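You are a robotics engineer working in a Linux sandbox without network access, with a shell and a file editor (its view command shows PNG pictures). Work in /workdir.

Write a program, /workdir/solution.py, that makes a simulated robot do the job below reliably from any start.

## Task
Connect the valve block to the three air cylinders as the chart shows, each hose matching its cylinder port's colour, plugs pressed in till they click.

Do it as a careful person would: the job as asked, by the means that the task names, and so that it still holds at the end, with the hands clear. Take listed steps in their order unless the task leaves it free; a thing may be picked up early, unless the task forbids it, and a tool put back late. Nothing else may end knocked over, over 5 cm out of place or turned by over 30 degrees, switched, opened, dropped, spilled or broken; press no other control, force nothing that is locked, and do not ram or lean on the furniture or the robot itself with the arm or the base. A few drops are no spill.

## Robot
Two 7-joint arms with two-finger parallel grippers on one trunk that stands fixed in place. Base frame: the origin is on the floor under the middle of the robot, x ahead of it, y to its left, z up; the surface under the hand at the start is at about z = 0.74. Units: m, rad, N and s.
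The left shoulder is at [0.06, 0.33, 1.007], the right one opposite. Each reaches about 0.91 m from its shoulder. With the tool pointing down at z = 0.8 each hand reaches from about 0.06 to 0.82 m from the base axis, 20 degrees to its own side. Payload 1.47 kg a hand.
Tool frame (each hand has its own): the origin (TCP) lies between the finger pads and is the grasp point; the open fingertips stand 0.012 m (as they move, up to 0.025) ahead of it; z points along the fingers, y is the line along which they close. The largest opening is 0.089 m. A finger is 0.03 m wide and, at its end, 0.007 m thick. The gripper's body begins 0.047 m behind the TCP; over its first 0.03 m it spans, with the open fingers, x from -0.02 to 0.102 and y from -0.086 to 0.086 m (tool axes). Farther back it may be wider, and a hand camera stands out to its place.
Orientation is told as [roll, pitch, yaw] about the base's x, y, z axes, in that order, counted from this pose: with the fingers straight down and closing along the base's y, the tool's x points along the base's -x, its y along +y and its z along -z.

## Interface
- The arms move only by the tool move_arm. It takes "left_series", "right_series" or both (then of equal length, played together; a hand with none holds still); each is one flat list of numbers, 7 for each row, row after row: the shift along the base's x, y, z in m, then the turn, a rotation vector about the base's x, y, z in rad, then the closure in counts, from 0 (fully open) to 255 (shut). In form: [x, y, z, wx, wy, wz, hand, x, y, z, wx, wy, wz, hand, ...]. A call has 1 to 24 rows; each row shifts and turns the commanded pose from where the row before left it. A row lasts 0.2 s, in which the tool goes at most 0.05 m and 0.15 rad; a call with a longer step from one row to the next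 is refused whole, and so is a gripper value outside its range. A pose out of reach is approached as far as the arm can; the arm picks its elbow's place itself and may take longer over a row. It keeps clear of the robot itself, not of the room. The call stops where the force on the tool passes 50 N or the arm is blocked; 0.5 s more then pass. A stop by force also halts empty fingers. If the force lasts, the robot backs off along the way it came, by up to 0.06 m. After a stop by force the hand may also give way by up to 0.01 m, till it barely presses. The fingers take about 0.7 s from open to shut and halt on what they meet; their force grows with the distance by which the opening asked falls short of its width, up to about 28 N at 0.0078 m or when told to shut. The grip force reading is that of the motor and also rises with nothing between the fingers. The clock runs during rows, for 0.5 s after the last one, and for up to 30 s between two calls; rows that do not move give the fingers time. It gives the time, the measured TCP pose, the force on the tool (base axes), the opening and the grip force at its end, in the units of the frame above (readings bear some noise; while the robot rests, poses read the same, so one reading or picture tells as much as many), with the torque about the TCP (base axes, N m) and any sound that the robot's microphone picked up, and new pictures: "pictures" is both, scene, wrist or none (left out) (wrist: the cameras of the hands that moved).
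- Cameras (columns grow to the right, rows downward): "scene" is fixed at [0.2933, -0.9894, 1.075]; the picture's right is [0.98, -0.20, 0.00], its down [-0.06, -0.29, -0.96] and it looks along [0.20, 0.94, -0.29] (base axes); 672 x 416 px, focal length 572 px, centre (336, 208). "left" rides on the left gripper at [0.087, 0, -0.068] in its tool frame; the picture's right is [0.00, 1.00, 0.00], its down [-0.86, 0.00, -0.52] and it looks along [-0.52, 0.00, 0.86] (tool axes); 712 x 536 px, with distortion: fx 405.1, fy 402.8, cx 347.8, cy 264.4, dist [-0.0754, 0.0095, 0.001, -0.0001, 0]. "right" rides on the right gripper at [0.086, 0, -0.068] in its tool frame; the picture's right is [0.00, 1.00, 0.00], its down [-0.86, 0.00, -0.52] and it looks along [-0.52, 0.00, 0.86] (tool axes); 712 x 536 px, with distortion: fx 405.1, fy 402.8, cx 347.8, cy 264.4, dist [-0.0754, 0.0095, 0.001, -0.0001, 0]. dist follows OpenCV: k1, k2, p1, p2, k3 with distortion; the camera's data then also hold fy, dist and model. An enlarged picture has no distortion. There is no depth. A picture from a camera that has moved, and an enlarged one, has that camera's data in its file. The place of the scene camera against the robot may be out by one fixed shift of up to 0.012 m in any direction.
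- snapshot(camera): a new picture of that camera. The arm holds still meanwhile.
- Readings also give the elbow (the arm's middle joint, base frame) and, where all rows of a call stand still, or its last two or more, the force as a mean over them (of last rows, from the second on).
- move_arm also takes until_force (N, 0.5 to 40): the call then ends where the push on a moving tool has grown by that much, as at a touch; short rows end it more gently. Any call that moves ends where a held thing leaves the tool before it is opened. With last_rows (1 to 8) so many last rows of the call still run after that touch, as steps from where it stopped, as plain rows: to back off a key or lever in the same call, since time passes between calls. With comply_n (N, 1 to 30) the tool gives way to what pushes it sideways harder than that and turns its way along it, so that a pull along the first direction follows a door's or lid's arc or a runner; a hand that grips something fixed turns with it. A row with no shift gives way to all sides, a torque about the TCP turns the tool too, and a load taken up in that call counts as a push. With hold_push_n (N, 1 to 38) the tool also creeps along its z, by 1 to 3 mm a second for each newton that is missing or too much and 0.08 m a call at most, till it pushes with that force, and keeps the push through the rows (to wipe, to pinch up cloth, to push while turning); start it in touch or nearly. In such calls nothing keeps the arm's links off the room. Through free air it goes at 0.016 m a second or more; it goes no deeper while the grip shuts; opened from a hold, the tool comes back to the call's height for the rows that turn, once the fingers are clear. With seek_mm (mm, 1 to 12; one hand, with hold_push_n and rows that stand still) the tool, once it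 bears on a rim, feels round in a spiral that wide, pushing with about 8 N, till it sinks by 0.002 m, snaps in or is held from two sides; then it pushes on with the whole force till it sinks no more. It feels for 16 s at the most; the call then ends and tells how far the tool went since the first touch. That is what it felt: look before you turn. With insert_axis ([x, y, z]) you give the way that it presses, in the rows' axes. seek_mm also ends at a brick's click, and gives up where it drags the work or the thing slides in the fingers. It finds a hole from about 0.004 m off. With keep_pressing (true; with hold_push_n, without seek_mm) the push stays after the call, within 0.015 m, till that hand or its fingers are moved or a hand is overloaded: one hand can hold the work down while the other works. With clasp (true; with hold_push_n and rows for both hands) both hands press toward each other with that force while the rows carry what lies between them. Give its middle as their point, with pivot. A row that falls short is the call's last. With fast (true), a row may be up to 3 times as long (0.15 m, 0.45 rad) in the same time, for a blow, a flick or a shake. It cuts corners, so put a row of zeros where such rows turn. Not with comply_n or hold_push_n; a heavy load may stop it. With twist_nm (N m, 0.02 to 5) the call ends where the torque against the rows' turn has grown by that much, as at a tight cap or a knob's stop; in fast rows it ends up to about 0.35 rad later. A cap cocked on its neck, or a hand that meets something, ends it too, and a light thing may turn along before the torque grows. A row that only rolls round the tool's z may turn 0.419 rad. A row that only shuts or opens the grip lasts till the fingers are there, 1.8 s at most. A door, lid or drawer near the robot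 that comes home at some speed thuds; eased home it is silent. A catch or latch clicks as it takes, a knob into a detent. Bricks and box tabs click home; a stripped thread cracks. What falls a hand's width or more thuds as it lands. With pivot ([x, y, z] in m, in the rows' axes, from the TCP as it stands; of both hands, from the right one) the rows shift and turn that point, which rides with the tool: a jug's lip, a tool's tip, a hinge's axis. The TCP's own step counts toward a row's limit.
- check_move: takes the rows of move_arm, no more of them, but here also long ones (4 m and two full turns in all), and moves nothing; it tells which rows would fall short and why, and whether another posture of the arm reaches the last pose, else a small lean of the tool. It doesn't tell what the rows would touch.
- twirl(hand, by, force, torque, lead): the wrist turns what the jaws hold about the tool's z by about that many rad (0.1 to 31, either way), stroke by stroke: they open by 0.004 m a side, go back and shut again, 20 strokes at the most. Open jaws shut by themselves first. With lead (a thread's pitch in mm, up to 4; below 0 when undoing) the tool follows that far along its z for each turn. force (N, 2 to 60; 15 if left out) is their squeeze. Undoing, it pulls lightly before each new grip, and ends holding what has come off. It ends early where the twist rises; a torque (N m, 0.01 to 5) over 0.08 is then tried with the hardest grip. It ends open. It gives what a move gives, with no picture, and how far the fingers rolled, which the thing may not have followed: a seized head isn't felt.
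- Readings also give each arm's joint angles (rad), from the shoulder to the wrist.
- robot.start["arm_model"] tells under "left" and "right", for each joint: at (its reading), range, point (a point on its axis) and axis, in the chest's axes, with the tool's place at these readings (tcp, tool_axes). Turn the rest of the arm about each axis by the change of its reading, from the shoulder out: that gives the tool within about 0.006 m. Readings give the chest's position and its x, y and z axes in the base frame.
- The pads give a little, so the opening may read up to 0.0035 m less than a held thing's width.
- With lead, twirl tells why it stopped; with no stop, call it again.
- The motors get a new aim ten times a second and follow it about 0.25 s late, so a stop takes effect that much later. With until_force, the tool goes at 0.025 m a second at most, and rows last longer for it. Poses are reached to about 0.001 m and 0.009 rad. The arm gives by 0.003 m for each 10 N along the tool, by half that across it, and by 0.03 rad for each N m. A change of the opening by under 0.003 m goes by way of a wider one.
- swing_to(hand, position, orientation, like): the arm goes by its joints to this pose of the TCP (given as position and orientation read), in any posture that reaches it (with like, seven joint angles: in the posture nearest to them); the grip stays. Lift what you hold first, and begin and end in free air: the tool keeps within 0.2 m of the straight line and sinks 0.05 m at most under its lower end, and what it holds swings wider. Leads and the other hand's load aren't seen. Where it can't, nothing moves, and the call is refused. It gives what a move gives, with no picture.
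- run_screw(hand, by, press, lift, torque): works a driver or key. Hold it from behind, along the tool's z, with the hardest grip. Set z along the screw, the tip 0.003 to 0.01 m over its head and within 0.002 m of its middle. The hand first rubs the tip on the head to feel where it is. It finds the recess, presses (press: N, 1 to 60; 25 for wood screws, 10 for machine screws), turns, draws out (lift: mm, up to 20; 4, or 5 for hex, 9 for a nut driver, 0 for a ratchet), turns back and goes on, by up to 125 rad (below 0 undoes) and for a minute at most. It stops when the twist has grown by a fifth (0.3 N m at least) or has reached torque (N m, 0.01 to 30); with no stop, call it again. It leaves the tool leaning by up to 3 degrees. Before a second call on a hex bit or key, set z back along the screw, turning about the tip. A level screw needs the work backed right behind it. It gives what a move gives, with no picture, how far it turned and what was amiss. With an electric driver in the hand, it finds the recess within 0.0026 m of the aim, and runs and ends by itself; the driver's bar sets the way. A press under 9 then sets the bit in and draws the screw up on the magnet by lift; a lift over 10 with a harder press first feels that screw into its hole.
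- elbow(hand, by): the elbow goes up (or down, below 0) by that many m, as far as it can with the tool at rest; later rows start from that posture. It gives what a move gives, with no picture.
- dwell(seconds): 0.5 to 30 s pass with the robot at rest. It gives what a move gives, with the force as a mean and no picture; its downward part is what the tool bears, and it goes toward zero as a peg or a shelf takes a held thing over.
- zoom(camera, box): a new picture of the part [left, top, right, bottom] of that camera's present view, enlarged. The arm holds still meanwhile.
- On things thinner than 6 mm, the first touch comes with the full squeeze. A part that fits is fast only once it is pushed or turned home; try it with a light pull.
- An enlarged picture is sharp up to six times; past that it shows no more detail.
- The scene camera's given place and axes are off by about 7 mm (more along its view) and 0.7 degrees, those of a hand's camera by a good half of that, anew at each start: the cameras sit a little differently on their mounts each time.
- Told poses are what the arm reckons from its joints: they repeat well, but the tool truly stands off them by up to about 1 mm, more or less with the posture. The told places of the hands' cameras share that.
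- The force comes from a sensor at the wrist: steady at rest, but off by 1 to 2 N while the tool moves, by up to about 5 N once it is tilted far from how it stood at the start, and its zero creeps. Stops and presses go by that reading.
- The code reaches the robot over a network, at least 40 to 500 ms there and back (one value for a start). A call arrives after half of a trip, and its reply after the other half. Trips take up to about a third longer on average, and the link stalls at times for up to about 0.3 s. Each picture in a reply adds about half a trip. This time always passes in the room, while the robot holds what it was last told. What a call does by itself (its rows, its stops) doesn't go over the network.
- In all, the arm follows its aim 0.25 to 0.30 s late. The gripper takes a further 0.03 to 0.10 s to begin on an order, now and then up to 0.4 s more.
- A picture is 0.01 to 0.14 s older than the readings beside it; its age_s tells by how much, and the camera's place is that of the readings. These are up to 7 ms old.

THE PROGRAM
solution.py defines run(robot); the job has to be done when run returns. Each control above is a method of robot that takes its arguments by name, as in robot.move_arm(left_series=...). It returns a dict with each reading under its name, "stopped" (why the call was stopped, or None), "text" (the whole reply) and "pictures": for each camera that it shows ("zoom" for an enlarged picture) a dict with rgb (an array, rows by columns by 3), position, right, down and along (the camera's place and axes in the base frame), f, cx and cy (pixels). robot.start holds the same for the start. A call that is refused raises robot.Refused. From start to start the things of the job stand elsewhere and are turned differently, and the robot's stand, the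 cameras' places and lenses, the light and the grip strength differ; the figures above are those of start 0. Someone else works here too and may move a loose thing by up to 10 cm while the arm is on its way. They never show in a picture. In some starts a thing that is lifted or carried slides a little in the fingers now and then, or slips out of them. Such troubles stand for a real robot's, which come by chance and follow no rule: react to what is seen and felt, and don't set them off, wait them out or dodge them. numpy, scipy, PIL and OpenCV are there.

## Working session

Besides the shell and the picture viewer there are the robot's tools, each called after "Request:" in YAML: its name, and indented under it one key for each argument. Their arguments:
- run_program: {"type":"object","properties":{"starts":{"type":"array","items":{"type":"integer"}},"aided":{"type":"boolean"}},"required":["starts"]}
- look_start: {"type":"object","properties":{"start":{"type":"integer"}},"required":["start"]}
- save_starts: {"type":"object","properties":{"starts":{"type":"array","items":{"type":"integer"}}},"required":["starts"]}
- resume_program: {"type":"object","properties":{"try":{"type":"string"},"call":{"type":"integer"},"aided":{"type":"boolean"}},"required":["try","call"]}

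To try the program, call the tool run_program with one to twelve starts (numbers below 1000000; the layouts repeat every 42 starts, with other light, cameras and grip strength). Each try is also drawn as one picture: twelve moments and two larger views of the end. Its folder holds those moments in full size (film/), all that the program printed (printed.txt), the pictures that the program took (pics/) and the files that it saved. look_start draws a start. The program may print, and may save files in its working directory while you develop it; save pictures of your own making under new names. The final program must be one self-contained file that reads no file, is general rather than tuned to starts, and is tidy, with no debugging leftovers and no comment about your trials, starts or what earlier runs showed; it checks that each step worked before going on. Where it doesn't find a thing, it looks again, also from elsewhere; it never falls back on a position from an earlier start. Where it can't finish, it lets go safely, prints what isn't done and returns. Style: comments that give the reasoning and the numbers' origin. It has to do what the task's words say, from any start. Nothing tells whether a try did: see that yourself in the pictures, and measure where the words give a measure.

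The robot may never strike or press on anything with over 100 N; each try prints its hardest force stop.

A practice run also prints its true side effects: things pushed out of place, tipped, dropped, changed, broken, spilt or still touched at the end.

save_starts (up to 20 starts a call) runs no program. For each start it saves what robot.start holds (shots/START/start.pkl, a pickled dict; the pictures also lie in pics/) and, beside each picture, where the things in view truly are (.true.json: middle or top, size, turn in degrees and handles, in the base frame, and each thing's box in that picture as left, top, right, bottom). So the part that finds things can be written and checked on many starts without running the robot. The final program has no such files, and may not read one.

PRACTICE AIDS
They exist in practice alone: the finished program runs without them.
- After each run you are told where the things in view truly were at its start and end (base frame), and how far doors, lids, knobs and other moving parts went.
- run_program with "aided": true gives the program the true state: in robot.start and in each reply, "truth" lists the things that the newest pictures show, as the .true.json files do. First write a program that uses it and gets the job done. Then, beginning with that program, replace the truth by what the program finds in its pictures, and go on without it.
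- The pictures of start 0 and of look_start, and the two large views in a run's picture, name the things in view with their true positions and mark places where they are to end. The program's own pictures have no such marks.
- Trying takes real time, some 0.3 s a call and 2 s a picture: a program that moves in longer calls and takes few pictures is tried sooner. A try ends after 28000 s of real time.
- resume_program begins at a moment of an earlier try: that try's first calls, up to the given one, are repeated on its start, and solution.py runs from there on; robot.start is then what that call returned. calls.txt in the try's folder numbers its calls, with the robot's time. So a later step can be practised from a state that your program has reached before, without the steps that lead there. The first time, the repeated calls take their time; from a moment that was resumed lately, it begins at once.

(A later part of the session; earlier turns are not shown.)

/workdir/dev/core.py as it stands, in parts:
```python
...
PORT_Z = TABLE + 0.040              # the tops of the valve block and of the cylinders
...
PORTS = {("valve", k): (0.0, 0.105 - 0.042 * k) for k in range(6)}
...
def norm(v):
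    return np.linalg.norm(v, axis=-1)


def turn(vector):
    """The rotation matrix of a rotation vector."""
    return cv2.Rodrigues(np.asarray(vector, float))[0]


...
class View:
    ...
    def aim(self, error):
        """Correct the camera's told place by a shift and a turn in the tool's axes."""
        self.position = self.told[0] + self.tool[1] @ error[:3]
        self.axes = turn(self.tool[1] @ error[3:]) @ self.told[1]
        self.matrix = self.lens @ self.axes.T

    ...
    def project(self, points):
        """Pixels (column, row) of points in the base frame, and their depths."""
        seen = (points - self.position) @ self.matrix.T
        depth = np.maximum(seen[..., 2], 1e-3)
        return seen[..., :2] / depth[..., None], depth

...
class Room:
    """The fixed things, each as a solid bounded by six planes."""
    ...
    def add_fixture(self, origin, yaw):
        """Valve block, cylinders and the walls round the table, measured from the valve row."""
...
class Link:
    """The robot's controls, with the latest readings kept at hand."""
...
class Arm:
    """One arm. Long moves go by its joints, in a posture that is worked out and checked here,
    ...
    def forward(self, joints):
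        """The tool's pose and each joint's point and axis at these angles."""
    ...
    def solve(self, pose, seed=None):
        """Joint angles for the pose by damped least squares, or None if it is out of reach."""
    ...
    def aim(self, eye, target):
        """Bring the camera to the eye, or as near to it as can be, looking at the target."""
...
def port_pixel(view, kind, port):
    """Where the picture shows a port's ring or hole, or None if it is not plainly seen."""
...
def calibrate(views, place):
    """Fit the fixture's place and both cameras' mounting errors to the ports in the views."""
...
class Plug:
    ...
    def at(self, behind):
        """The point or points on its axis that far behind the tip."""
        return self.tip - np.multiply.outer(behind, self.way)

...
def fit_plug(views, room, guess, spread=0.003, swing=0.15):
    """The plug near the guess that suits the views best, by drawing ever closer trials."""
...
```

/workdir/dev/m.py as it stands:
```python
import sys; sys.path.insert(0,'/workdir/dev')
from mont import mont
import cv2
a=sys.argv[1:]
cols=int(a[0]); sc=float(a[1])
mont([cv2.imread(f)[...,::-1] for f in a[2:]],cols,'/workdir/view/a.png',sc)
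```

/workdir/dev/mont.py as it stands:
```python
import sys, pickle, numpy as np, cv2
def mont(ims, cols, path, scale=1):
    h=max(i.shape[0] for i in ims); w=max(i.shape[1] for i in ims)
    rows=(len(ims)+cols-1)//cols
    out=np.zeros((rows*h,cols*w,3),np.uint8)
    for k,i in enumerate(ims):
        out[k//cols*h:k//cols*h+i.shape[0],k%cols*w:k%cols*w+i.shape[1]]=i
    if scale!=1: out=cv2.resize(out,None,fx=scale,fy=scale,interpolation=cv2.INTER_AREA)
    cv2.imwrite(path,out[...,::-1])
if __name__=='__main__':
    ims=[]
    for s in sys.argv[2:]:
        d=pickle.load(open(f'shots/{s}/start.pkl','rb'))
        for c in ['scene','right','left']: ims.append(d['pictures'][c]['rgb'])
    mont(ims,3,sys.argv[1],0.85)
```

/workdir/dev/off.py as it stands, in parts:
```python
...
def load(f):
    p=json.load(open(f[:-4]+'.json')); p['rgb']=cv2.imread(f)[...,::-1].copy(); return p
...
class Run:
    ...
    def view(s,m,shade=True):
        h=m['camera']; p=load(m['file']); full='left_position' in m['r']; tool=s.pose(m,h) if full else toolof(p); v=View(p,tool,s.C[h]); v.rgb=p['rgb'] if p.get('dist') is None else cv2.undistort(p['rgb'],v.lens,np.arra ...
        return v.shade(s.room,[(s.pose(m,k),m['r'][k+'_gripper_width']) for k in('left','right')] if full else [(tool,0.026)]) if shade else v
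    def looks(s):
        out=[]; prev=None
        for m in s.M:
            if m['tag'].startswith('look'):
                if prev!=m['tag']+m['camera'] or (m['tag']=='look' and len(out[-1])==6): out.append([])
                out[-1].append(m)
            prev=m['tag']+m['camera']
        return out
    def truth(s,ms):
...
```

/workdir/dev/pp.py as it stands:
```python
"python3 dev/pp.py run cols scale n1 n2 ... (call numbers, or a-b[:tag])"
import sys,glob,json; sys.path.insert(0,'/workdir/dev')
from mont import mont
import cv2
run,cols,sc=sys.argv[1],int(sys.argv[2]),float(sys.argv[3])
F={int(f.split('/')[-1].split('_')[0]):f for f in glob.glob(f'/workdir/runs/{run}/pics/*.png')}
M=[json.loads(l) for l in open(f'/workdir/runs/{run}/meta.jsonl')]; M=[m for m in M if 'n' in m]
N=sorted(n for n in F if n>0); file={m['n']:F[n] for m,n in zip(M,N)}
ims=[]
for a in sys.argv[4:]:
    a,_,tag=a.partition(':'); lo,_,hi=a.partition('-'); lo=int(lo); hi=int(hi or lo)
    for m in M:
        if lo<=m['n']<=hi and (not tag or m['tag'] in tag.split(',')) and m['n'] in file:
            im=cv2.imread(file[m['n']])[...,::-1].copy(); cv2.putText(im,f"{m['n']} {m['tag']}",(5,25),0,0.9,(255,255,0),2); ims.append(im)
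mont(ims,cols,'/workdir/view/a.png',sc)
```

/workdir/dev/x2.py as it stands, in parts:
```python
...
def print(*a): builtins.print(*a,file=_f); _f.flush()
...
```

```bash
cd /workdir/dev; cat > t8.py <<'E'
from off import *
for run in sys.argv[1:]:
    R=Run(run); print(run,R.room.origin,[c.error*1e3 for c in R.C.values()])
    seen={}
    for m in R.M:
        T=m['r'].get('truth') or []; T=T['things'] if isinstance(T,dict) else T
        for t in T:
            if 'plug' in t['name'] and abs(t['centre'][2]-0.787)<0.0015:
                k=min(R.room.ports,key=lambda k:norm(R.room.ports[k]-t['centre'])); d=t['centre']-R.room.ports[k]
                if norm(d)<0.015: seen[k]=d*1e3,t['tilt']
    for k,t in seen.items(): print('  ',k,t)
E
python3 t8.py 015_start3 015_start9; cat ../runs/015_start3/log.txt | cut -c1-220
```

```text
015_start3 [ 0.5801 -0.0053  0.    ] [array([-4.8724, -4.1306,  4.1945, -7.5444, -5.589 , -4.0306]), array([-3.663 ,  0.8936,  1.8891, -7.5453,  2.7896, -8.6767])]
   ('valve', 1) (array([-1.658 ,  0.3281,  8.    ]), 1)
   ('red', 0) (array([-1.4192, -0.93  ,  7.    ]), 0)
   ('valve', 2) (array([-1.9654,  0.3269,  7.    ]), 0)
015_start9 [0.5776 0.0452 0.    ] [array([ -3.5265,  -0.0617,   1.7136,   1.0654, -10.5943,  -5.7848]), array([ 3.7869,  0.8552,  1.1329,  1.4008, -2.2884, -9.6256])]
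   ('valve', 1) (array([ 0.5062, -0.2097,  7.    ]), 0)
   ('red', 0) (array([ 0.5779, -0.5926,  7.    ]), 1)
   ('valve', 2) (array([ 0.4127, -0.2098,  7.    ]), 1)
   ('blue', 2) (array([ 0.1546, -0.4149,  7.    ]), 0)
[ 0.584 -0.01   0.   ]
[ 0.5801 -0.0053  0.0073] [-4.8724 -4.1306  4.1945 -7.5444 -5.589  -4.0306] [-3.663   0.8936  1.8891 -7.5453  2.7896 -8.6767]
[0.8534 0.0626 0.743 ] [('red', 1, 0), ('red', 5, 1), ('red', 4, 2), ('blue', 3, 0), ('blue', 0, 1), ('blue', 2, 2)] (0, 1, 2)
===== red [('valve', 1), ('red', 0)]
pick [ 0.4697 -0.2342  0.747 ] [-0.9205 -0.3907 -0.    ] 56 [56, 62, 68]
shut 50 t 67.8 F [-0.6 -0.8  1.1] w 0.014 []
  held lifted 52 [ 0.4  1.1 -0.6] dpitch -0.0
entry ('valve', 1) 10 [ 1.1  0.6  0.   2.1  1.2 -0.8 -0.5] [(0.08, 10), (0.21, 20), (0.29, 30), (0.34, -10)]
  held outer 55 [-0.6 -0.8 -0.2] dpitch 1.0
  held hover 58 [ 0.   0.2 -0.5] dpitch 0.9
seek 62 t 83.6 F [ 2.8 -0.2  0.9] w 0.014 ['ch: [-0.0004, 0.0006, -0.0158]', 'heard: snap']
off 65 t 88.3 F [ 3.4  0.  -0.7] w 0.0269 []
stage [ 0.5741 -0.196   0.747 ] [-0.4226 -0.9063 -0.    ] 4
pick [ 0.4878 -0.2523  0.747 ] [-0.6293 -0.7771 -0.    ] 68 [56, 62, 68]
shut 111 t 140.4 F [ 0.  -0.5  3. ] w 0.014 []
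  held lifted 113 [ 0.1 -1.6 -0. ] dpitch 0.0
entry ('red', 0) -20 [ 1.1  0.9 -0.3  1.3 -1.2  1.   2.1] [(1.32, -20), (1.46, -10), (1.64, 70), (1.73, 80)]
  held outer 117 [-0.4  1.4 -1. ] dpitch 0.1
  held hover 120 [ 0.  -0.5  0.1] dpitch 0.1
seek 124 t 159.7 F [ 3.7 -0.5  1.5] w 0.014 ['ch: [-0.0014, 0.0003, -0.0152]', 'heard: snap']
off 127 t 167.0 F [ 4.2 -0.1  0.9] w 0.0269 []
===== blue [('valve', 2), ('blue', 2)]
trouble 129 the right arm was stopped on its way
pick [0.5403 0.1837 0.747 ] [-0.9877 -0.1564 -0.    ] 56 [56, 62, 68]
shut 153 t 199.6 F [-0.1 -0.2 -1.3] w 0.014 []
  held lifted 155 [ 0.4 -0.3  0.1] dpitch 0.0
entry ('valve', 2) 10 [ 0.9  0.3 -0.1  2.2 -1.6  0.8  2.3] [(0.3, 10), (0.43, 20), (0.52, 0), (0.54, 30)]
  held outer 158 [-0.2 -1.  -0.2] dpitch 1.2
  held hover 161 [ 0.4  0.8 -0.3] dpitch 0.5
seek 165 t 216.0 F [-0.3 -1.7  2.3] w 0.014 ['ch: [-0.0023, 0.0002, -0.0183]', 'heard: snap']
off 168 t 220.8 F [-1.4 -1.5  2.1] w 0.0269 []
pick [0.5066 0.2423 0.747 ] [-0.7314  0.682  -0.    ] 56 [56, 62, 68]
shut 193 t 249.6 F [ 1.1  0.3 -1.2] w 0.014 []
  held lifted 195 [ 0.1 -0.4 -0.6] dpitch -0.0
entry ('blue', 2) -20 [ 1.   0.5 -0.1  2.2  0.9 -0.6 -0.4] [(0.44, -20), (0.72, -90), (0.75, 10), (0.79, -80)]
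  held outer 199 [-0.4 -0.2  0.4] dpitch 0.7
  held hover 202 [ 0.9 -0.  -0.2] dpitch 0.1
seek 206 t 279.7 F [-3.5 -2.3  9.7] w 0.0143 ['uch: [0.0075, 0.0077, -0.0032]']
None
  held failed 208 [ 1.5 -0.2 -3.3] dpitch 3.4
off 211 t 288.2 F [-1.3 -1.4  2.2] w 0.0269 []
pick [ 0.4801 -0.025   0.8552] [-0.9455 -0.     -0.3256] 56 [56, 62, 68]
moved [ 0.0366  0.0281 -0.0829]
pick [0.5167 0.0031 0.7723] [-0.8229  0.101  -0.5592] 56 [56, 62, 68]
shut 259 t 341.8 F [ 0.1 -0.1  0.3] w 0.014 []
  held lifted 261 [-1.4  1.2  0.4] dpitch -0.5
entry ('blue', 2) -20 [ 1.   0.5 -0.1  2.2  0.9 -0.6 -0.4] [(0.45, -20), (0.72, -90), (0.75, 10), (0.75, -80)]
  held outer 263 [-0.1 -2.   0. ] dpitch 1.0
  held hover 266 [-0.1 -0.   0.2] dpitch 0.9
seek 270 t 370.2 F [-0.9 -1.9  3.4] w 0.014 ['h: [-0.0051, -0.0002, -0.0139]']
stopped in row 3 (left hand): it sank and bears again, or is held from two sides; the commanded pose is now the measured one
  held failed 272 [ 1.2  1.4 -5. ] dpitch 10.6
off 275 t 378.7 F [-1.5 -1.5  2.2] w 0.0269 []
pick [ 0.5864 -0.0951  0.7836] [-0.7913 -0.5749 -0.2079] 56 [56, 62, 68]
shut 301 t 408.9 F [-0.4 -0.2 -0.3] w 0.0143 []
  held lifted 303 [-8.9 -1.5  2.4] dpitch 0.0
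entry ('blue', 2) -20 [ 1.   0.5 -0.1  2.1  0.9 -0.6 -0.4] [(0.46, -20), (0.72, -90), (0.75, 10), (0.81, -80)]
  held outer 305 [-0.8  1.6 -0.3] dpitch 4.4
  held hover 308 [-0.5  0.8 -2.1] dpitch 4.0
seek 312 t 438.5 F [0.2 2.2 9.9] w 0.014 ['uch: [0.0008, -0.0055, -0.004]']
None
  held failed 314 [ 2.9 -1.  -2.9] dpitch 1.3
off 317 t 447.0 F [-1.2 -1.2  2.3] w 0.0269 []
giving up
```

```bash
cd /workdir/dev; cat > t8.py <<'E'
from off import *
R=Run('015_start3')
for m in R.M:
    if m['tag'] in('hover','watch','failed','scene'):
        T=m['r'].get('truth') or []; T=T['things'] if isinstance(T,dict) else T
        for t in T:
            if 'plug' in t['name'] and 0.795<t['centre'][2]<0.85 and t['tilt']<30:
                k=min(R.room.ports,key=lambda k:norm(R.room.ports[k]-t['centre'])); d=t['centre']-R.room.ports[k]
                if norm(d[:2])<0.03: print(m['n'],m['tag'],k,d*1e3,t['tilt'],t['yaw'])
E
python3 t8.py; sed -n '196,212p' ../runs/015_start3/calls.txt | cut -c1-260; python3 pp.py 015_start3 3 0.8 199-212
```

```text
58 hover ('valve', 1) [ 0.342  -0.6719 40.    ] 1 -79.0
59 watch ('valve', 1) [ 0.342  -0.6719 41.    ] 1 -79.0
61 scene ('valve', 1) [-0.658   0.3281 25.    ] 1 -79.0
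120 hover ('red', 0) [-0.4192  0.07   41.    ] 0 -92.0
121 watch ('red', 0) [-0.4192  0.07   41.    ] 0 -92.0
123 scene ('red', 0) [ 0.5808 -0.93   24.    ] 0 -92.0
161 hover ('valve', 2) [ 0.0346  0.3269 41.    ] 1 -82.0
162 watch ('valve', 2) [ 0.0346  0.3269 41.    ] 0 -82.0
164 scene ('valve', 2) [ 0.0346 -0.6731 24.    ] 1 -82.0
202 hover ('blue', 2) [ 0.188   0.6505 41.    ] 0 -153.0
203 watch ('blue', 2) [ 0.188   0.6505 41.    ] 0 -153.0
205 scene ('blue', 2) [-0.812  -0.3495 23.    ] 0 -153.0
208 failed ('blue', 2) [ 5.188   9.6505 42.    ] 4 -139.0
266 hover ('blue', 2) [ 1.188   0.6505 41.    ] 1 -97.0
267 watch ('blue', 2) [ 1.188   0.6505 41.    ] 1 -97.0
269 scene ('blue', 2) [-0.812  -0.3495 24.    ] 2 -97.0
272 failed ('blue', 2) [-3.812  -0.3495 40.    ] 6 -95.0
308 hover ('blue', 2) [ 0.188   1.6505 42.    ] 6 -65.0
309 watch ('blue', 2) [ 0.188   1.6505 42.    ] 6 -65.0
311 scene ('blue', 2) [ 1.188   1.6505 24.    ] 8 -65.0
314 failed ('blue', 2) [-3.812  -6.3495 43.    ] 2 -60.0
196 253.4 s swing_to
197 255.0 s swing_to
198 257.2 s swing_to
199 257.3 s zoom
200 257.4 s zoom
201 262.9 s move_arm
202 262.9 s zoom
203 263.1 s zoom
204 264.4 s move_arm
205 264.4 s zoom
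206 279.7 s move_arm
207 280.7 s move_arm
208 280.8 s zoom
209 281.9 s move_arm
210 282.8 s move_arm
211 288.2 s move_arm
212 288.2 s zoom
```

View /workdir/view/a.png

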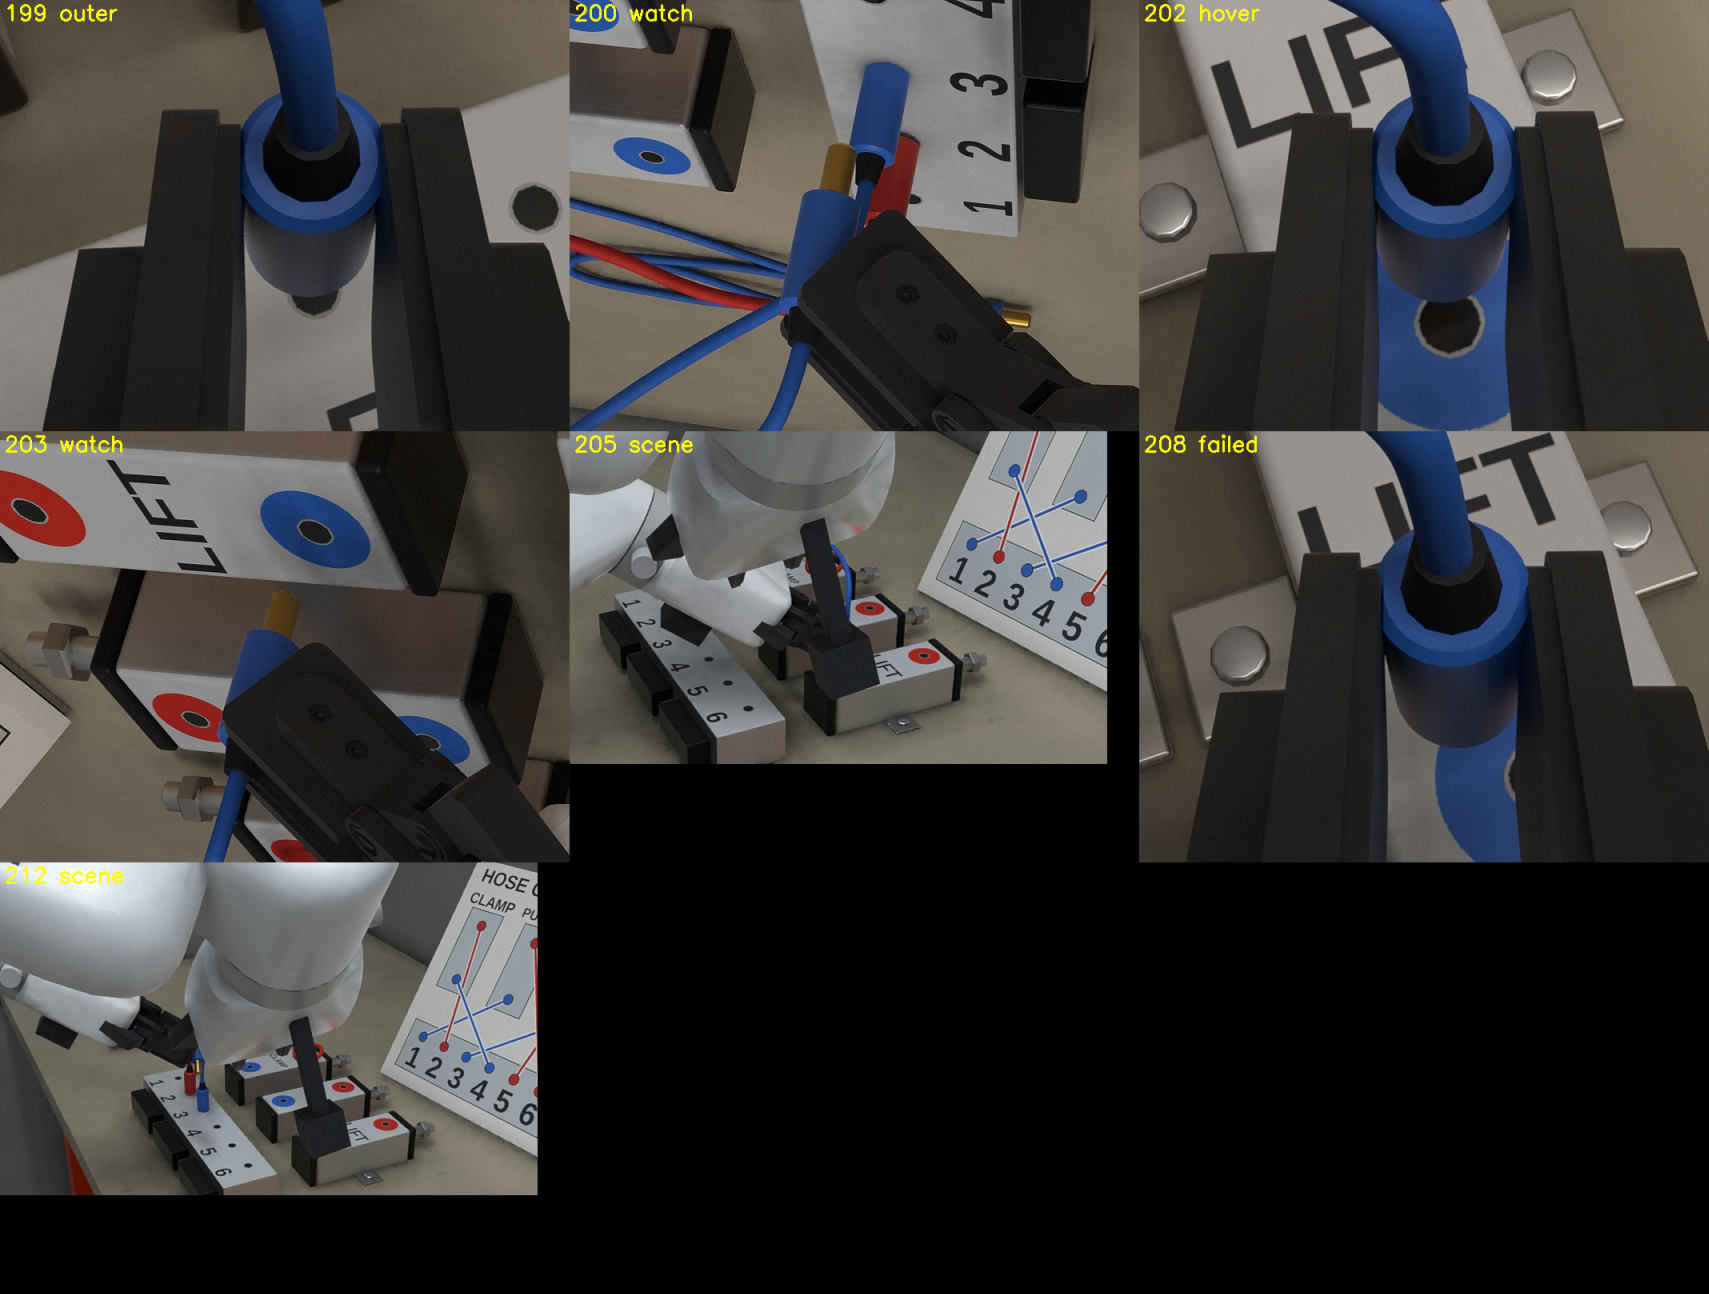

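```bash
cd /workdir/dev; cat > t9.py <<'E'
from off import *
for run in sys.argv[1:]:
    R=Run(run); ms=[m for m in R.M if m['tag'] in('survey',)]; allm=[m for m in R.M if m['tag'] in('survey','look')][:34]
    for name,sel in(('survey',ms),('all',allm)):
        V=[R.view(m,False) for m in sel]
        pl=calibrate(V,np.array([*R.room.origin[:2],0.0])); print(run,name,pl,[np.round(c.error*1e3,1) for c in R.C.values()])
        room=Room(); room.add_fixture(pl[:2],pl[2])
        for m,v in zip(sel,V):
            res=[(port_pixel(v,k[0],p),v.project(p)[0]) for k,p in room.ports.items()]; res=np.array([a-b for a,b in res if a is not None]).reshape(-1,2)
            az=np.degrees(np.arctan2(v.tool[1][1,0],v.tool[1][0,0]))
            if len(res): print('   ',m['n'],m['camera'],'az %d'%az,len(res),np.round(res.mean(0),2),np.round(res.std(0),2),np.round(v.position-room.origin,2))
    for ms in R.looks()[:4]:
        V=[R.view(m) for m in ms]; c='red' if ms[0]['camera']=='right' else 'blue'
        for o in R.truth(ms):
            if o.colour==c and abs(o.way[2])<0.03 and o.way[0]<0:
                p=fit_plug(V,R.room,o,0.002,0.1); print(ms[0]['n'],c,np.round((p.at(.021)-o.at(.021))*1e3,1),round(p.misfit,2))
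E
python3 t9.py 015_start3 015_start9
```

```text
015_start3 survey [ 0.5801 -0.0053  0.0074] [array([-4.9, -4.2,  4.2, -7.6, -5.6, -4.1]), array([-3.6,  0.9,  1.9, -7.5,  2.8, -8.7])]
    6 left az -63 8 [ 0.1  -0.04] [0.2  0.14] [-0.03  0.06  1.2 ]
    10 left az -62 7 [0.73 0.35] [0.52 0.23] [0.07 0.   1.01]
    12 left az -104 9 [ 0.1  -1.89] [0.09 0.32] [-0.09 -0.    1.  ]
    14 left az 39 7 [-2.25  0.64] [0.24 0.25] [0.05 0.17 1.01]
    16 left az -68 9 [0.1  0.32] [0.2  0.31] [-0.01 -0.12  1.05]
    19 right az 31 9 [-0.45 -0.34] [0.47 0.44] [ 0.06 -0.01  1.02]
    21 right az 104 8 [1.1  0.38] [0.2  0.12] [-0.09 -0.01  1.  ]
    23 right az -39 9 [-2.31 -0.11] [0.42 0.1 ] [ 0.05 -0.18  1.02]
    25 right az 68 7 [1.33 0.09] [0.22 0.15] [-0.01  0.11  1.05]
015_start3 all [ 0.581  -0.0047  0.0018] [array([ -4.9,  -6.2,   4.5, -13.8,  -4.8,  -2.2]), array([-2.9,  1.3,  1.7, -9.8,  2.4, -2.5])]
    6 left az -63 8 [ 1.4  -0.19] [0.26 0.27] [-0.03  0.06  1.2 ]
    10 left az -62 7 [0.89 0.4 ] [0.7  0.32] [0.07 0.   1.01]
    12 left az -104 9 [ 0.22 -2.55] [0.19 0.62] [-0.09 -0.    1.  ]
    14 left az 39 7 [-3.34  1.31] [0.55 0.57] [0.05 0.17 1.01]
    16 left az -68 9 [0.51 0.42] [0.38 0.18] [-0.01 -0.12  1.05]
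    19 right az 31 9 [-0.6   0.08] [0.78 0.55] [ 0.06 -0.01  1.02]
    21 right az 104 8 [ 0.42 -0.4 ] [0.36 0.47] [-0.09 -0.01  1.  ]
    23 right az -39 9 [-1.22  0.3 ] [0.28 0.3 ] [ 0.05 -0.18  1.02]
    25 right az 68 7 [0.91 0.04] [0.13 0.19] [-0.01  0.11  1.05]
    29 right az 97 12 [0.88 0.  ] [0.07 0.19] [-0.15  0.08  1.18]
    31 right az 72 5 [ 0.4  -0.18] [0.23 0.11] [-0.1  -0.1   1.14]
    33 right az 34 6 [0.61 1.07] [0.12 0.09] [ 0.14 -0.12  1.17]
    35 right az -5 11 [0.12 0.86] [0.1  0.07] [ 0.14 -0.38  1.14]
    37 right az -42 12 [-1.07 -0.53] [0.1  0.24] [-0.02 -0.28  1.16]
    39 right az -45 11 [-0.67 -0.4 ] [0.14 0.25] [-0.08 -0.36  1.12]
    69 right az 74 10 [ 0.76 -0.16] [0.07 0.19] [-0.15  0.07  1.18]
    71 right az 45 7 [ 0.66 -0.64] [0.16 0.09] [-0.1  -0.1   1.14]
    73 right az 34 6 [0.58 1.5 ] [0.12 0.11] [ 0.14 -0.12  1.17]
    75 right az -5 9 [-0.17  0.62] [0.13 0.2 ] [ 0.14 -0.38  1.14]
    77 right az -41 10 [-1.04 -0.83] [0.21 0.25] [-0.02 -0.28  1.16]
    79 right az -45 8 [-0.38 -0.44] [0.27 0.28] [-0.08 -0.36  1.12]
    90 right az 97 10 [0.8  0.04] [0.09 0.17] [-0.15  0.08  1.18]
    92 right az 72 4 [ 0.18 -0.35] [0.27 0.12] [-0.1  -0.1   1.14]
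    94 right az 34 6 [0.51 1.12] [0.11 0.13] [ 0.14 -0.12  1.17]
    96 right az -5 9 [0.21 0.47] [0.12 0.16] [ 0.14 -0.38  1.14]
    98 right az -41 9 [-1.23 -0.68] [0.14 0.25] [-0.02 -0.28  1.16]
    100 right az -45 7 [-0.88 -0.43] [0.11 0.31] [-0.08 -0.36  1.12]
    132 left az -74 9 [ 0.5  -0.56] [0.11 0.19] [-0.14 -0.07  1.18]
    134 left az -45 4 [-0.75 -0.01] [0.23 0.18] [-0.1   0.11  1.14]
    136 left az -34 5 [-0.64  0.32] [0.25 0.11] [0.14 0.13 1.17]
    138 left az 5 8 [-0.33  0.18] [0.5  0.14] [0.13 0.38 1.13]
    140 left az 42 7 [-0.76  0.39] [0.24 0.22] [-0.03  0.28  1.15]
    142 left az 44 7 [0.33 0.24] [0.49 0.41] [-0.08  0.36  1.11]
    172 left az 33 6 [-1.37 -1.3 ] [0.4  0.06] [-0.15 -0.08  1.17]
29 red [ 3.4 -0.5  0.8] 1.31
29 red [3.4 0.5 0.3] 1.51
29 red [3.8 0.2 2.7] 1.3
29 red [ 4.1 -0.1  0.8] 1.34
69 red [ 3.  -0.1  2.3] 1.6
69 red [ 4.4 -0.   1.4] 1.32
69 red [ 3.7 -0.3  0.8] 1.51
90 red [ 3.5 -0.4  0.8] 1.15
90 red [4.2 0.1 2.7] 1.31
90 red [ 4.1 -0.2  0.9] 1.35
132 blue [ 3.2  0.6 -0.1] 2.13
132 blue [ 2.   0.9 -0.4] 2.46
132 blue [2.7 0.7 0.3] 2.06
132 blue [ 2.6  0.5 -0.6] 1.97
132 blue [ 2.7  0.6 -0.4] 2.59
132 blue [ 2.5 -0.9  1.2] 2.95
015_start9 survey [0.5776 0.0452 0.0022] [array([ -3.5,  -0. ,   1.7,   1.1, -10.7,  -5.8]), array([ 3.8,  0.8,  1.1,  1.3, -2.3, -9.7])]
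    6 left az -63 11 [ 0.07 -0.1 ] [0.19 0.11] [-0.03  0.01  1.2 ]
    10 left az -32 9 [0.45 0.23] [0.28 0.21] [ 0.06 -0.01  1.02]
    12 left az -82 9 [-0.05 -0.83] [0.28 0.38] [-0.1 -0.   1. ]
    14 left az 39 7 [-0.15  2.06] [0.36 0.31] [0.05 0.17 1.02]
    16 left az -93 12 [-0.33 -0.16] [0.07 0.25] [-0.02 -0.12  1.05]
    19 right az 31 9 [-0.33  0.  ] [0.15 0.26] [ 0.07 -0.01  1.02]
    21 right az 104 11 [ 0.5  -0.64] [0.38 0.31] [-0.1 -0.   1. ]
    23 right az -39 11 [-0.8  0.6] [0.27 0.2 ] [ 0.06 -0.19  1.02]
    25 right az 68 7 [1.08 0.06] [0.09 0.24] [-0.01  0.12  1.05]
015_start9 all [0.5778 0.0451 0.0012] [array([-4.8,  0.5,  1.8,  2.2, -5.9, -4.7]), array([ 3.4,  0.3,  1.3, -0.7, -1.5, -9.6])]
    6 left az -63 11 [ 0.04 -0.82] [0.14 0.08] [-0.03  0.01  1.2 ]
    10 left az -32 9 [0.49 0.47] [0.4  0.27] [ 0.06 -0.01  1.02]
    12 left az -82 9 [ 0.06 -0.78] [0.23 0.1 ] [-0.1 -0.   1. ]
    14 left az 39 7 [-0.19  1.78] [0.55 0.47] [0.05 0.17 1.02]
    16 left az -93 12 [-0.13 -0.36] [0.14 0.24] [-0.02 -0.12  1.05]
    19 right az 31 9 [-0.67  0.09] [0.16 0.26] [ 0.07 -0.01  1.02]
    21 right az 104 11 [ 0.41 -0.88] [0.36 0.26] [-0.1 -0.   1. ]
    23 right az -39 11 [-0.83  0.82] [0.51 0.33] [ 0.06 -0.19  1.02]
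    25 right az 68 7 [ 0.99 -0.03] [0.16 0.23] [-0.01  0.12  1.05]
    29 right az 97 12 [ 0.8  -0.45] [0.15 0.18] [-0.15  0.08  1.18]
    31 right az 72 5 [ 0.17 -0.41] [0.12 0.14] [-0.1  -0.1   1.14]
    33 right az 34 6 [0.3  0.34] [0.13 0.13] [ 0.14 -0.12  1.17]
    35 right az -5 11 [-0.14  0.6 ] [0.21 0.1 ] [ 0.14 -0.38  1.14]
    37 right az -42 12 [-0.46  0.17] [0.22 0.15] [-0.02 -0.28  1.16]
    39 right az -8 8 [-0.68 -0.26] [0.14 0.08] [-0.08 -0.36  1.12]
    71 right az 74 10 [ 0.94 -0.26] [0.17 0.09] [-0.15  0.08  1.18]
    73 right az 72 5 [ 0.38 -0.45] [0.21 0.23] [-0.1  -0.1   1.14]
    75 right az 34 5 [0.24 0.49] [0.09 0.11] [ 0.14 -0.12  1.17]
    77 right az -5 8 [-0.35  0.34] [0.13 0.17] [ 0.14 -0.38  1.14]
    79 right az -42 8 [-0.54  0.09] [0.23 0.08] [-0.02 -0.28  1.16]
    81 right az -8 7 [-0.41 -0.05] [0.15 0.08] [-0.08 -0.36  1.12]
    111 left az -74 10 [-0.19 -0.72] [0.13 0.06] [-0.15 -0.08  1.18]
    113 left az -45 6 [-0.3  -0.32] [0.1  0.11] [-0.1   0.1   1.14]
    115 left az -34 5 [ 0.3  -0.42] [0.48 0.21] [0.14 0.12 1.17]
    117 left az 5 5 [ 0.14 -0.18] [0.08 0.11] [0.13 0.38 1.14]
    119 left az 42 7 [0.24 1.01] [0.34 0.21] [-0.02  0.28  1.16]
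    121 left az 44 8 [0.24 0.45] [0.17 0.06] [-0.08  0.36  1.12]
    151 left az 33 7 [ 0.19 -0.21] [0.06 0.08] [-0.15 -0.08  1.18]
    153 left az 73 5 [-0.21  0.29] [0.16 0.05] [-0.1   0.1   1.14]
    155 left az 22 5 [-0.03  0.66] [0.42 0.29] [0.14 0.12 1.17]
    157 left az 61 2 [-0.19  0.87] [0.1  0.09] [0.14 0.38 1.14]
    159 left az 90 5 [-1.28  1.22] [0.24 0.48] [-0.02  0.28  1.16]
    161 left az 98 2 [-0.65  0.48] [0.03 0.01] [-0.08  0.36  1.12]
    193 right az 97 8 [ 0.65 -0.2 ] [0.13 0.18] [-0.15  0.08  1.18]
29 red [-0.   0.2  1.3] 1.18
29 red [0.4 0.1 1.5] 1.1
29 red [0.3 1.3 1.5] 1.08
29 red [0.6 0.6 1.7] 1.17
71 red [0.4 0.3 1.4] 1.11
111 blue [-0.3  0.  -0.3] 1.52
111 blue [ 0.3 -0.3 -0.4] 1.46
111 blue [ 0.3 -0.4  0.6] 1.46
111 blue [0.1 0.3 2.9] 1.49
111 blue [-0.4 -1.  -0.4] 1.49
111 blue [ 0.4 -1.1  0. ] 1.48
151 blue [-0.7 -0.1  0.9] 1.51
151 blue [-0.9 -0.6  0.4] 1.68
151 blue [-0.7 -1.1  1.6] 1.51
151 blue [-0.2 -1.3  1.7] 1.14
151 blue [-0.1 -1.8  1.2] 1.24
```

```bash
cd /workdir/dev; cat fake.py; cat > t10.py <<'E'
from off import *
class Rb: pass
for run in sys.argv[1:]:
    R=Run(run); rb=Rb(); rb.start=pickle.load(open(f'/workdir/shots/{run.split("start")[1]}/start.pkl','rb')); L=Link(rb); A={h:Arm(L,R.room,h) for h in('left','right')}
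    for name,sel in(('survey',[m for m in R.M if m['tag']=='survey']),('all',[m for m in R.M if m['tag'] in('survey','look')][:40])):
        D=[]
        for m in sel:
            v=R.view(m,False); a=A[m['camera']]; q=a.solve(v.tool)
            if q is None: continue
            _,pts,ax=a.forward(q); obs=[(k,port_pixel(v,k[0],p)) for k,p in R.room.ports.items()]; obs=[o for o in obs if o[1] is not None]
            if obs: D.append((v,m['camera']=='right',pts,ax,np.array([(*PORTS[k],0) for k,_ in obs]),np.array([o for _,o in obs])))
        for model,sj,st in(('none',1e-7,1e-7),('joints',.0015,1e-7),('joints3',.003,1e-7)):
            def res(x,full=False):
                out=[]
                for v,h,pts,ax,P,obs in D:
                    e=x[3:].reshape(2,-1)[int(h)]; v.aim(e[:6]); dq=e[6:13]
                    w=dq@ax; v.position=v.position+dq@np.cross(ax,v.position-pts); v.axes=turn(w)@v.axes; v.matrix=v.lens@v.axes.T
                    out.append((v.project(np.append(x[:2],PORT_Z)+P@turn(x[2]*Z).T)[0]-obs).ravel())
                out=np.concatenate(out)
                return out if full else np.concatenate([out/0.3,(x[3:].reshape(2,-1)/([.004]*3+[.007]*3+[sj]*7)).ravel()])
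            x=least_squares(res,np.r_[R.room.origin[:2],np.zeros(27)],x_scale=1e-3,loss='soft_l1',f_scale=2).x
            print(run,name,model,x[:3],'rms %.2f'%res(x,True).std()); print(np.round(x[3:].reshape(2,-1)*1e3,1))
E
python3 t10.py 015_start3 015_start9
```

```text
"kinematic stand-in for the robot: catches crashes and planning failures"
import pickle,numpy as np,sys
from scipy.spatial.transform import Rotation
class Refused(Exception): pass
class Fake:
    Refused=Refused
    def __init__(s,mod,n=0):
        s.m=mod; s.start=pickle.load(open(f'/workdir/shots/{n}/start.pkl','rb')); s.r=dict(s.start); s.A={h:mod.Arm(mod.Link(s),None,h) for h in('left','right')}; s.n=0
    def reply(s,**k): s.n+=1; s.r.update(stopped=None,text='',pictures={}); s.r.update(k); return dict(s.r)
    def put(s,h,p,R,q): s.r[h+'_position']=list(p); s.r[h+'_orientation']=list(Rotation.from_matrix(R@s.m.DOWN).as_euler('xyz')); s.r[h+'_joint angles']=list(q)
    def swing_to(s,hand,position,orientation,like):
        s.r['t']+=0.8+max(1,np.abs(np.array(like)-s.r[hand+'_joint angles']).max()/0.7)
        s.put(hand,position,Rotation.from_euler('xyz',orientation).as_matrix()@s.m.DOWN,like); return s.reply()
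    def move_arm(s,**k):
        h='left' if 'left_series' in k else 'right'; rows=np.reshape(k[h+'_series'],(-1,7)); assert len(rows)<=24 and np.linalg.norm(rows[:,:3],axis=1).max()<=0.05
        p=s.r[h+'_position']+rows[:,:3].sum(0); R=s.m.turn(rows[:,3:6].sum(0))@Rotation.from_euler('xyz',s.r[h+'_orientation']).as_matrix()@s.m.DOWN
        q=s.A[h].solve((p,R),np.array(s.r[h+'_joint angles'])); s.put(h,p,R,s.r[h+'_joint angles'] if q is None else q); s.r[h+'_gripper_width']=max(0.014,(255-rows[-1,6])*0.00034)
        return s.reply(text='heard: snap' if 'seek_mm' in k else '')
    def snapshot(s,camera): return s.reply(pictures={camera:s.start['pictures'][camera]})
    def zoom(s,camera,box): return s.reply(pictures={'zoom':s.start['pictures'][camera]})
015_start3 survey none [ 0.5802 -0.0054  0.0075] rms 1.06
[[-4.6 -4.4  4.2 -7.9 -6.  -4.4 -0.  -0.  -0.  -0.   0.  -0.   0. ]
 [-3.7  1.3  2.1 -6.4  2.9 -8.4  0.   0.   0.   0.  -0.   0.  -0. ]]
015_start3 survey joints [ 0.5785 -0.0026  0.006 ] rms 0.17
[[ -4.8  -2.7   1.7  -7.8  -7.6   0.9  -1.6   1.6  -1.5   0.2   0.7   0.   -0. ]
 [ -2.7   1.4   1.4 -10.1   3.3  -3.6   2.9   1.2   1.7   0.9   2.3   1.5  -0.1]]
015_start3 survey joints3 [ 0.5788 -0.0019  0.0071] rms 0.16
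[[ -4.8  -2.7   1.6  -7.8  -7.6   0.9  -2.8   1.7  -1.6   0.2   0.7   0.   -0.1]
 [ -2.6   1.4   1.5 -10.2   4.5  -3.8   4.3   2.1   1.2  -0.9   2.7   2.9  -0.6]]
015_start3 all none [ 0.5805 -0.0047  0.0032] rms 1.05
[[ -4.7  -5.4   4.4 -12.   -6.7  -2.3  -0.   -0.   -0.   -0.    0.   -0.    0. ]
 [ -3.    0.6   1.2 -10.5   2.6  -4.1   0.    0.    0.    0.    0.    0.   -0. ]]
015_start3 all joints [ 0.5785 -0.0037  0.0017] rms 0.65
[[ -5.3  -2.5   2.3  -7.8  -6.4   4.   -2.1   1.3   1.    0.1   0.9  -0.6  -0.1]
 [ -2.8   1.5   0.8 -11.1   1.4  -1.2   3.2   2.   -0.2   1.8   1.5  -0.4  -0.1]]
015_start3 all joints3 [ 0.5785 -0.0036  0.0017] rms 0.65
[[ -5.3  -2.5   2.2  -7.8  -6.3   3.6  -2.3   1.4   1.1  -0.1   0.9  -0.6  -0.5]
 [ -2.8   1.5   0.8 -11.1   1.4  -0.9   3.3   2.   -0.2   1.8   1.5  -0.4  -0.5]]
015_start9 survey none [0.5776 0.0452 0.0027] rms 0.68
[[ -3.5  -0.1   1.7   1.2 -11.   -6.4  -0.    0.   -0.    0.    0.    0.    0. ]
 [  3.8   0.7   1.2   1.1  -2.1 -10.1  -0.    0.   -0.    0.    0.    0.   -0. ]]
015_start9 survey joints [0.578  0.0457 0.0018] rms 0.18
[[-3.6  0.7  1.2  0.2 -9.5 -4.4 -0.8  1.3 -1.4 -0.3 -0.1 -1.4  0.2]
 [ 4.6  0.4  1.3 -0.1 -3.5 -9.7 -0.4  0.9  0.1 -0.3  2.  -0.3 -0.4]]
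015_start9 survey joints3 [0.5782 0.0457 0.0019] rms 0.18
[[-3.6  0.7  1.3  0.1 -9.7 -4.  -0.1  2.  -2.2 -1.1 -0.1 -1.5  0.6]
 [ 4.6  0.4  1.2 -0.2 -3.4 -9.1 -1.   1.7  0.5 -1.2  2.  -0.1 -1.4]]
015_start9 all none [0.5778 0.0453 0.0013] rms 0.78
[[-5.1  0.4  1.8  2.3 -5.4 -5.2 -0.   0.  -0.   0.  -0.   0.   0. ]
 [ 3.5  0.3  1.4 -0.7 -1.6 -9.5 -0.   0.  -0.   0.   0.   0.  -0. ]]
015_start9 all joints [ 0.5782  0.0452 -0.0001] rms 0.55
[[-3.9  1.2  1.5  1.6 -7.7 -2.5 -2.7  1.4  1.  -1.1  0.  -0.6  0.1]
 [ 4.6  0.4  1.4 -0.4 -4.8 -8.3 -1.9  0.8  0.7  0.9  0.7 -2.  -0.3]]
015_start9 all joints3 [ 0.5782  0.0451 -0.0001] rms 0.55
[[-3.9  1.3  1.4  1.6 -7.6 -2.1 -2.8  1.7  1.1 -1.4  0.1 -0.5  0.5]
 [ 4.6  0.5  1.4 -0.3 -4.9 -7.6 -2.   0.7  0.8  1.   0.7 -2.1 -1. ]]
```

```bash
cd /workdir/dev; python3 - <<'E'
s=open('t10.py').read()
s=s.replace("(('survey',[m for m in R.M if m['tag']=='survey']),('all',[m for m in R.M if m['tag'] in('survey','look')][:40]))","[('all',[m for m in R.M if m['tag'] in('survey','look')][:40])]").replace("(('none',1e-7,1e-7),('joints',.0015,1e-7),('joints3',.003,1e-7))","[('joints',.0015,0)]").replace("if obs: D.append(","v.q=q; v.n=m['n']\n            if obs: D.append(")
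s+="""
            r=res(x,True).reshape(-1,2); i=0
            for d in D:
                n=len(d[4]); print(d[0].n,d[1],np.round(r[i:i+n].mean(0),1),np.round(r[i:i+n].std(0),1),np.round(d[0].q,1),d[0].age); i+=n
"""
s=s.replace("v.q=q;","v.q=q; v.age=json.load(open(m['file'][:-4]+'.json')).get('age_s');")
open('t11.py','w').write(s)
E
python3 t11.py 015_start3; cat ../runs/015_start3/pics/0*29_right.json ../runs/015_start3/pics/030_right.json 2>/dev/null | head -40; ls ../runs/015_start3/pics | head -8
```

```text
015_start3 all joints [ 0.5785 -0.0037  0.0017] rms 0.65
[[ -5.3  -2.5   2.3  -7.8  -6.4   4.   -2.1   1.3   1.    0.1   0.9  -0.6  -0.1]
 [ -2.8   1.5   0.8 -11.1   1.4  -1.2   3.2   2.   -0.2   1.8   1.5  -0.4  -0.1]]
6 False [0.2 0.3] [0.1 0.1] [ 0.4 -0.2 -0.   2.   0.2  0.9 -0.8] 0.013
10 False [-0.2 -0.3] [0.1 0.1] [ 0.4  0.4  0.1  1.9  0.3  0.5 -0.8] 0.033
12 False [0.2 0.3] [0.1 0.1] [ 0.5  0.1 -0.   2.5 -0.3 -0.2 -0.9] 0.038
14 False [ 0.2 -0. ] [0.2 0.1] [0.4 0.1 0.  2.2 0.6 0.3 0.5] 0.027
16 False [-0.4 -0.2] [0.2 0.2] [ 0.8  0.3 -0.1  1.8 -0.6  0.8 -0. ] 0.029
19 True [ 0.1 -0.3] [0.2 0.2] [ 0.5  0.3 -0.   2.  -0.1  0.3  0. ] 0.027
21 True [0.4 0. ] [0.1 0.1] [ 0.3  0.1  0.1  2.5 -0.6 -0.2 -0.7] 0.025
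23 True [-0.5 -0.1] [0.2 0.2] [0.4 0.1 0.  2.2 0.7 0.3 0.4] 0.047
25 True [-0.1  0.2] [0.3 0.2] [ 0.8  0.3 -0.   1.8 -0.6  0.7 -0.1] 0.029
29 True [-0.3  0.3] [0.2 0.2] [ 0.7 -0.2  0.   2.  -0.4  0.8 -0.7] 0.023
31 True [-0.2  0.1] [0.1 0. ] [ 0.3 -0.5  0.   2.5 -0.2  0.5 -0.6] 0.025
33 True [-0.2 -0. ] [0.2 0.1] [ 0.3  0.3 -0.   1.4 -0.2  1.2 -0.2] 0.038
35 True [ 0.2 -0.4] [0.2 0.1] [-0.2  0.2  0.   1.7  0.3  1.  -0.2] 0.023
37 True [0.1 0. ] [0.1 0.1] [ 0.3 -0.4 -0.1  2.3  0.5  0.6  0.5] 0.038
39 True [0.2 0.1] [0.4 0.1] [-0.1 -0.5  0.2  2.8 -0.1  0.1  0.7] 0.023
69 True [-0.  -0.3] [0.2 0.1] [ 0.8 -0.3  0.1  2.2 -0.7  0.7  0.1] 0.034
71 True [-0.4 -0.1] [0.2 0.2] [ 0.2 -0.5  0.2  2.6 -0.7  0.4  0.4] 0.042
73 True [-0.2 -0.5] [0.2 0.2] [ 0.3  0.3 -0.   1.4 -0.2  1.2 -0.2] 0.041
75 True [ 0.4 -0.1] [0.2 0.1] [-0.2  0.2  0.   1.7  0.3  1.  -0.2] 0.022
77 True [0.1 0.3] [0.1 0.1] [ 0.3 -0.4 -0.1  2.3  0.5  0.6  0.5] 0.04
79 True [-0.   0.2] [0.4 0.1] [-0.1 -0.5  0.2  2.8 -0.1  0.1  0.7] 0.035
90 True [-0.3  0.2] [0.2 0.1] [ 0.7 -0.2  0.   2.  -0.4  0.8 -0.8] 0.04
92 True [-0.   0.3] [0.1 0. ] [ 0.3 -0.5  0.   2.5 -0.2  0.5 -0.6] 0.044
94 True [-0.1 -0.1] [0.2 0.2] [ 0.3  0.3 -0.   1.4 -0.2  1.2 -0.2] 0.016
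96 True [0.1 0.1] [0.3 0.1] [-0.2  0.2  0.   1.7  0.3  1.  -0.2] 0.031
98 True [0.2 0.2] [0.1 0.1] [ 0.3 -0.4 -0.1  2.3  0.5  0.6  0.5] 0.032
100 True [0.4 0.1] [0.4 0.1] [-0.1 -0.5  0.2  2.8 -0.1  0.1  0.7] 0.017
132 False [0.3 0.1] [0.1 0. ] [ 0.8 -0.2  0.1  2.2 -0.7  0.8  0.1] 0.032
134 False [ 0.4 -0.2] [0.1 0.1] [ 0.3 -0.5  0.2  2.6 -0.7  0.4  0.4] 0.04
136 False [-0.1  0.2] [0.3 0.3] [ 0.3  0.3 -0.   1.4 -0.2  1.2 -0.2] 0.038
138 False [0.1 0.1] [0.1 0.1] [-0.1  0.2  0.   1.7  0.3  1.  -0.2] 0.017
140 False [0.  0.2] [0.2 0.1] [ 0.3 -0.4 -0.1  2.4  0.5  0.5  0.6] 0.025
142 False [-0.3 -0.1] [0.2 0.1] [-0.1 -0.6  0.2  2.8 -0.1  0.1  0.8] 0.017
172 False [0.2 0.2] [0.  0.2] [ 1.3  0.3 -0.1  1.7 -1.   1.5  2. ] 0.034
174 False [ 0.2 -0.1] [0.1 0.2] [ 0.9  0.1 -0.   1.9 -0.9  1.3  2.3] 0.032
176 False [-0.2  0.3] [0.5 0.3] [ 0.6  0.6 -0.1  1.1 -0.5  1.5  1. ] 0.025
178 False [-0. -0.] [0.1 0.1] [ 0.1  0.4 -0.   1.3 -0.1  1.3  1.1] 0.019
180 False [-0.3 -0.2] [0.2 0.1] [ 0.2 -0.   0.   1.8  0.2  1.1  1.8] 0.017
182 False [-0.2  0. ] [0.3 0.2] [-0.2 -0.6  0.2  2.8 -0.1  0.1  0.8] 0.022
215 False [ 1.1 -1.1] [3.5 2.8] [ 0.8 -0.2  0.   2.  -0.4  0.9 -0.7] 0.038
{"position": [0.5653, 0.11, 1.0515], "right": [0.7741, -0.3982, 0.4921], "down": [-0.5774, -0.7628, 0.2909], "along": [0.2596, -0.5094, -0.8205], "f": 405.1, "cx": 347.8, "cy": 264.4, "fy": 402.8, "dist": [-0.0754, 0.0095, 0.001, -0.0001, 0], "model": "radial", "age_s": 0.029}000_left.json
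000_left.png
000_right.json
000_right.png
000_scene.json
000_scene.png
008_left.json
008_left.png
```

```bash
cd /workdir; ls shots/9/pics shots/13/pics; python3 dev/m.py 3 0.8 shots/9/pics/*left.png shots/13/pics/*left.png shots/24/pics/*right.png shots/22/pics/*right.png shots/7/pics/*right.png shots/34/pics/*left.png; python3 - <<'E'
import json,glob,numpy as np
P=[]
for s in range(42):
    seen={}
    for f in glob.glob(f'/workdir/shots/{s}/pics/*.true.json'):
        for t in json.load(open(f))['things']: seen[tuple(t['centre'])]=t
    for t in seen.values():
        pts=t.get('corners') or [t['centre']]
        for p in pts: P.append([s,t['name'].startswith('red'),'plug' in t['name'],*p])
P=np.array(P)
for red in(0,1):
    for plug in(0,1):
        Q=P[(P[:,1]==red)&(P[:,2]==plug)][:,3:]; print(red,plug,len(Q),np.percentile(Q,[0,2,50,98,100],axis=0).T.round(3).tolist())
E
```

```text
shots/13/pics:
000_left.json
000_left.png
000_left.true.json
000_right.json
000_right.png
000_right.true.json
000_scene.json
000_scene.png
000_scene.true.json

shots/9/pics:
000_left.json
000_left.png
000_left.true.json
000_right.json
000_right.png
000_right.true.json
000_scene.json
000_scene.png
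000_scene.true.json
0 0 504 [[0.303, 0.383, 0.626, 0.866, 0.922], [-0.006, 0.054, 0.284, 0.525, 0.653], [0.742, 0.742, 0.747, 0.75, 0.801]]
0 1 251 [[0.27, 0.348, 0.517, 0.688, 0.72], [0.021, 0.087, 0.28, 0.495, 0.533], [0.729, 0.747, 0.747, 0.747, 0.749]]
1 0 504 [[0.361, 0.384, 0.617, 0.854, 0.92], [-0.676, -0.579, -0.295, -0.068, 0.009], [0.742, 0.742, 0.747, 0.749, 0.81]]
1 1 169 [[0.337, 0.352, 0.503, 0.678, 0.726], [-0.482, -0.435, -0.243, -0.075, 0.019], [0.747, 0.747, 0.747, 0.747, 0.748]]
```

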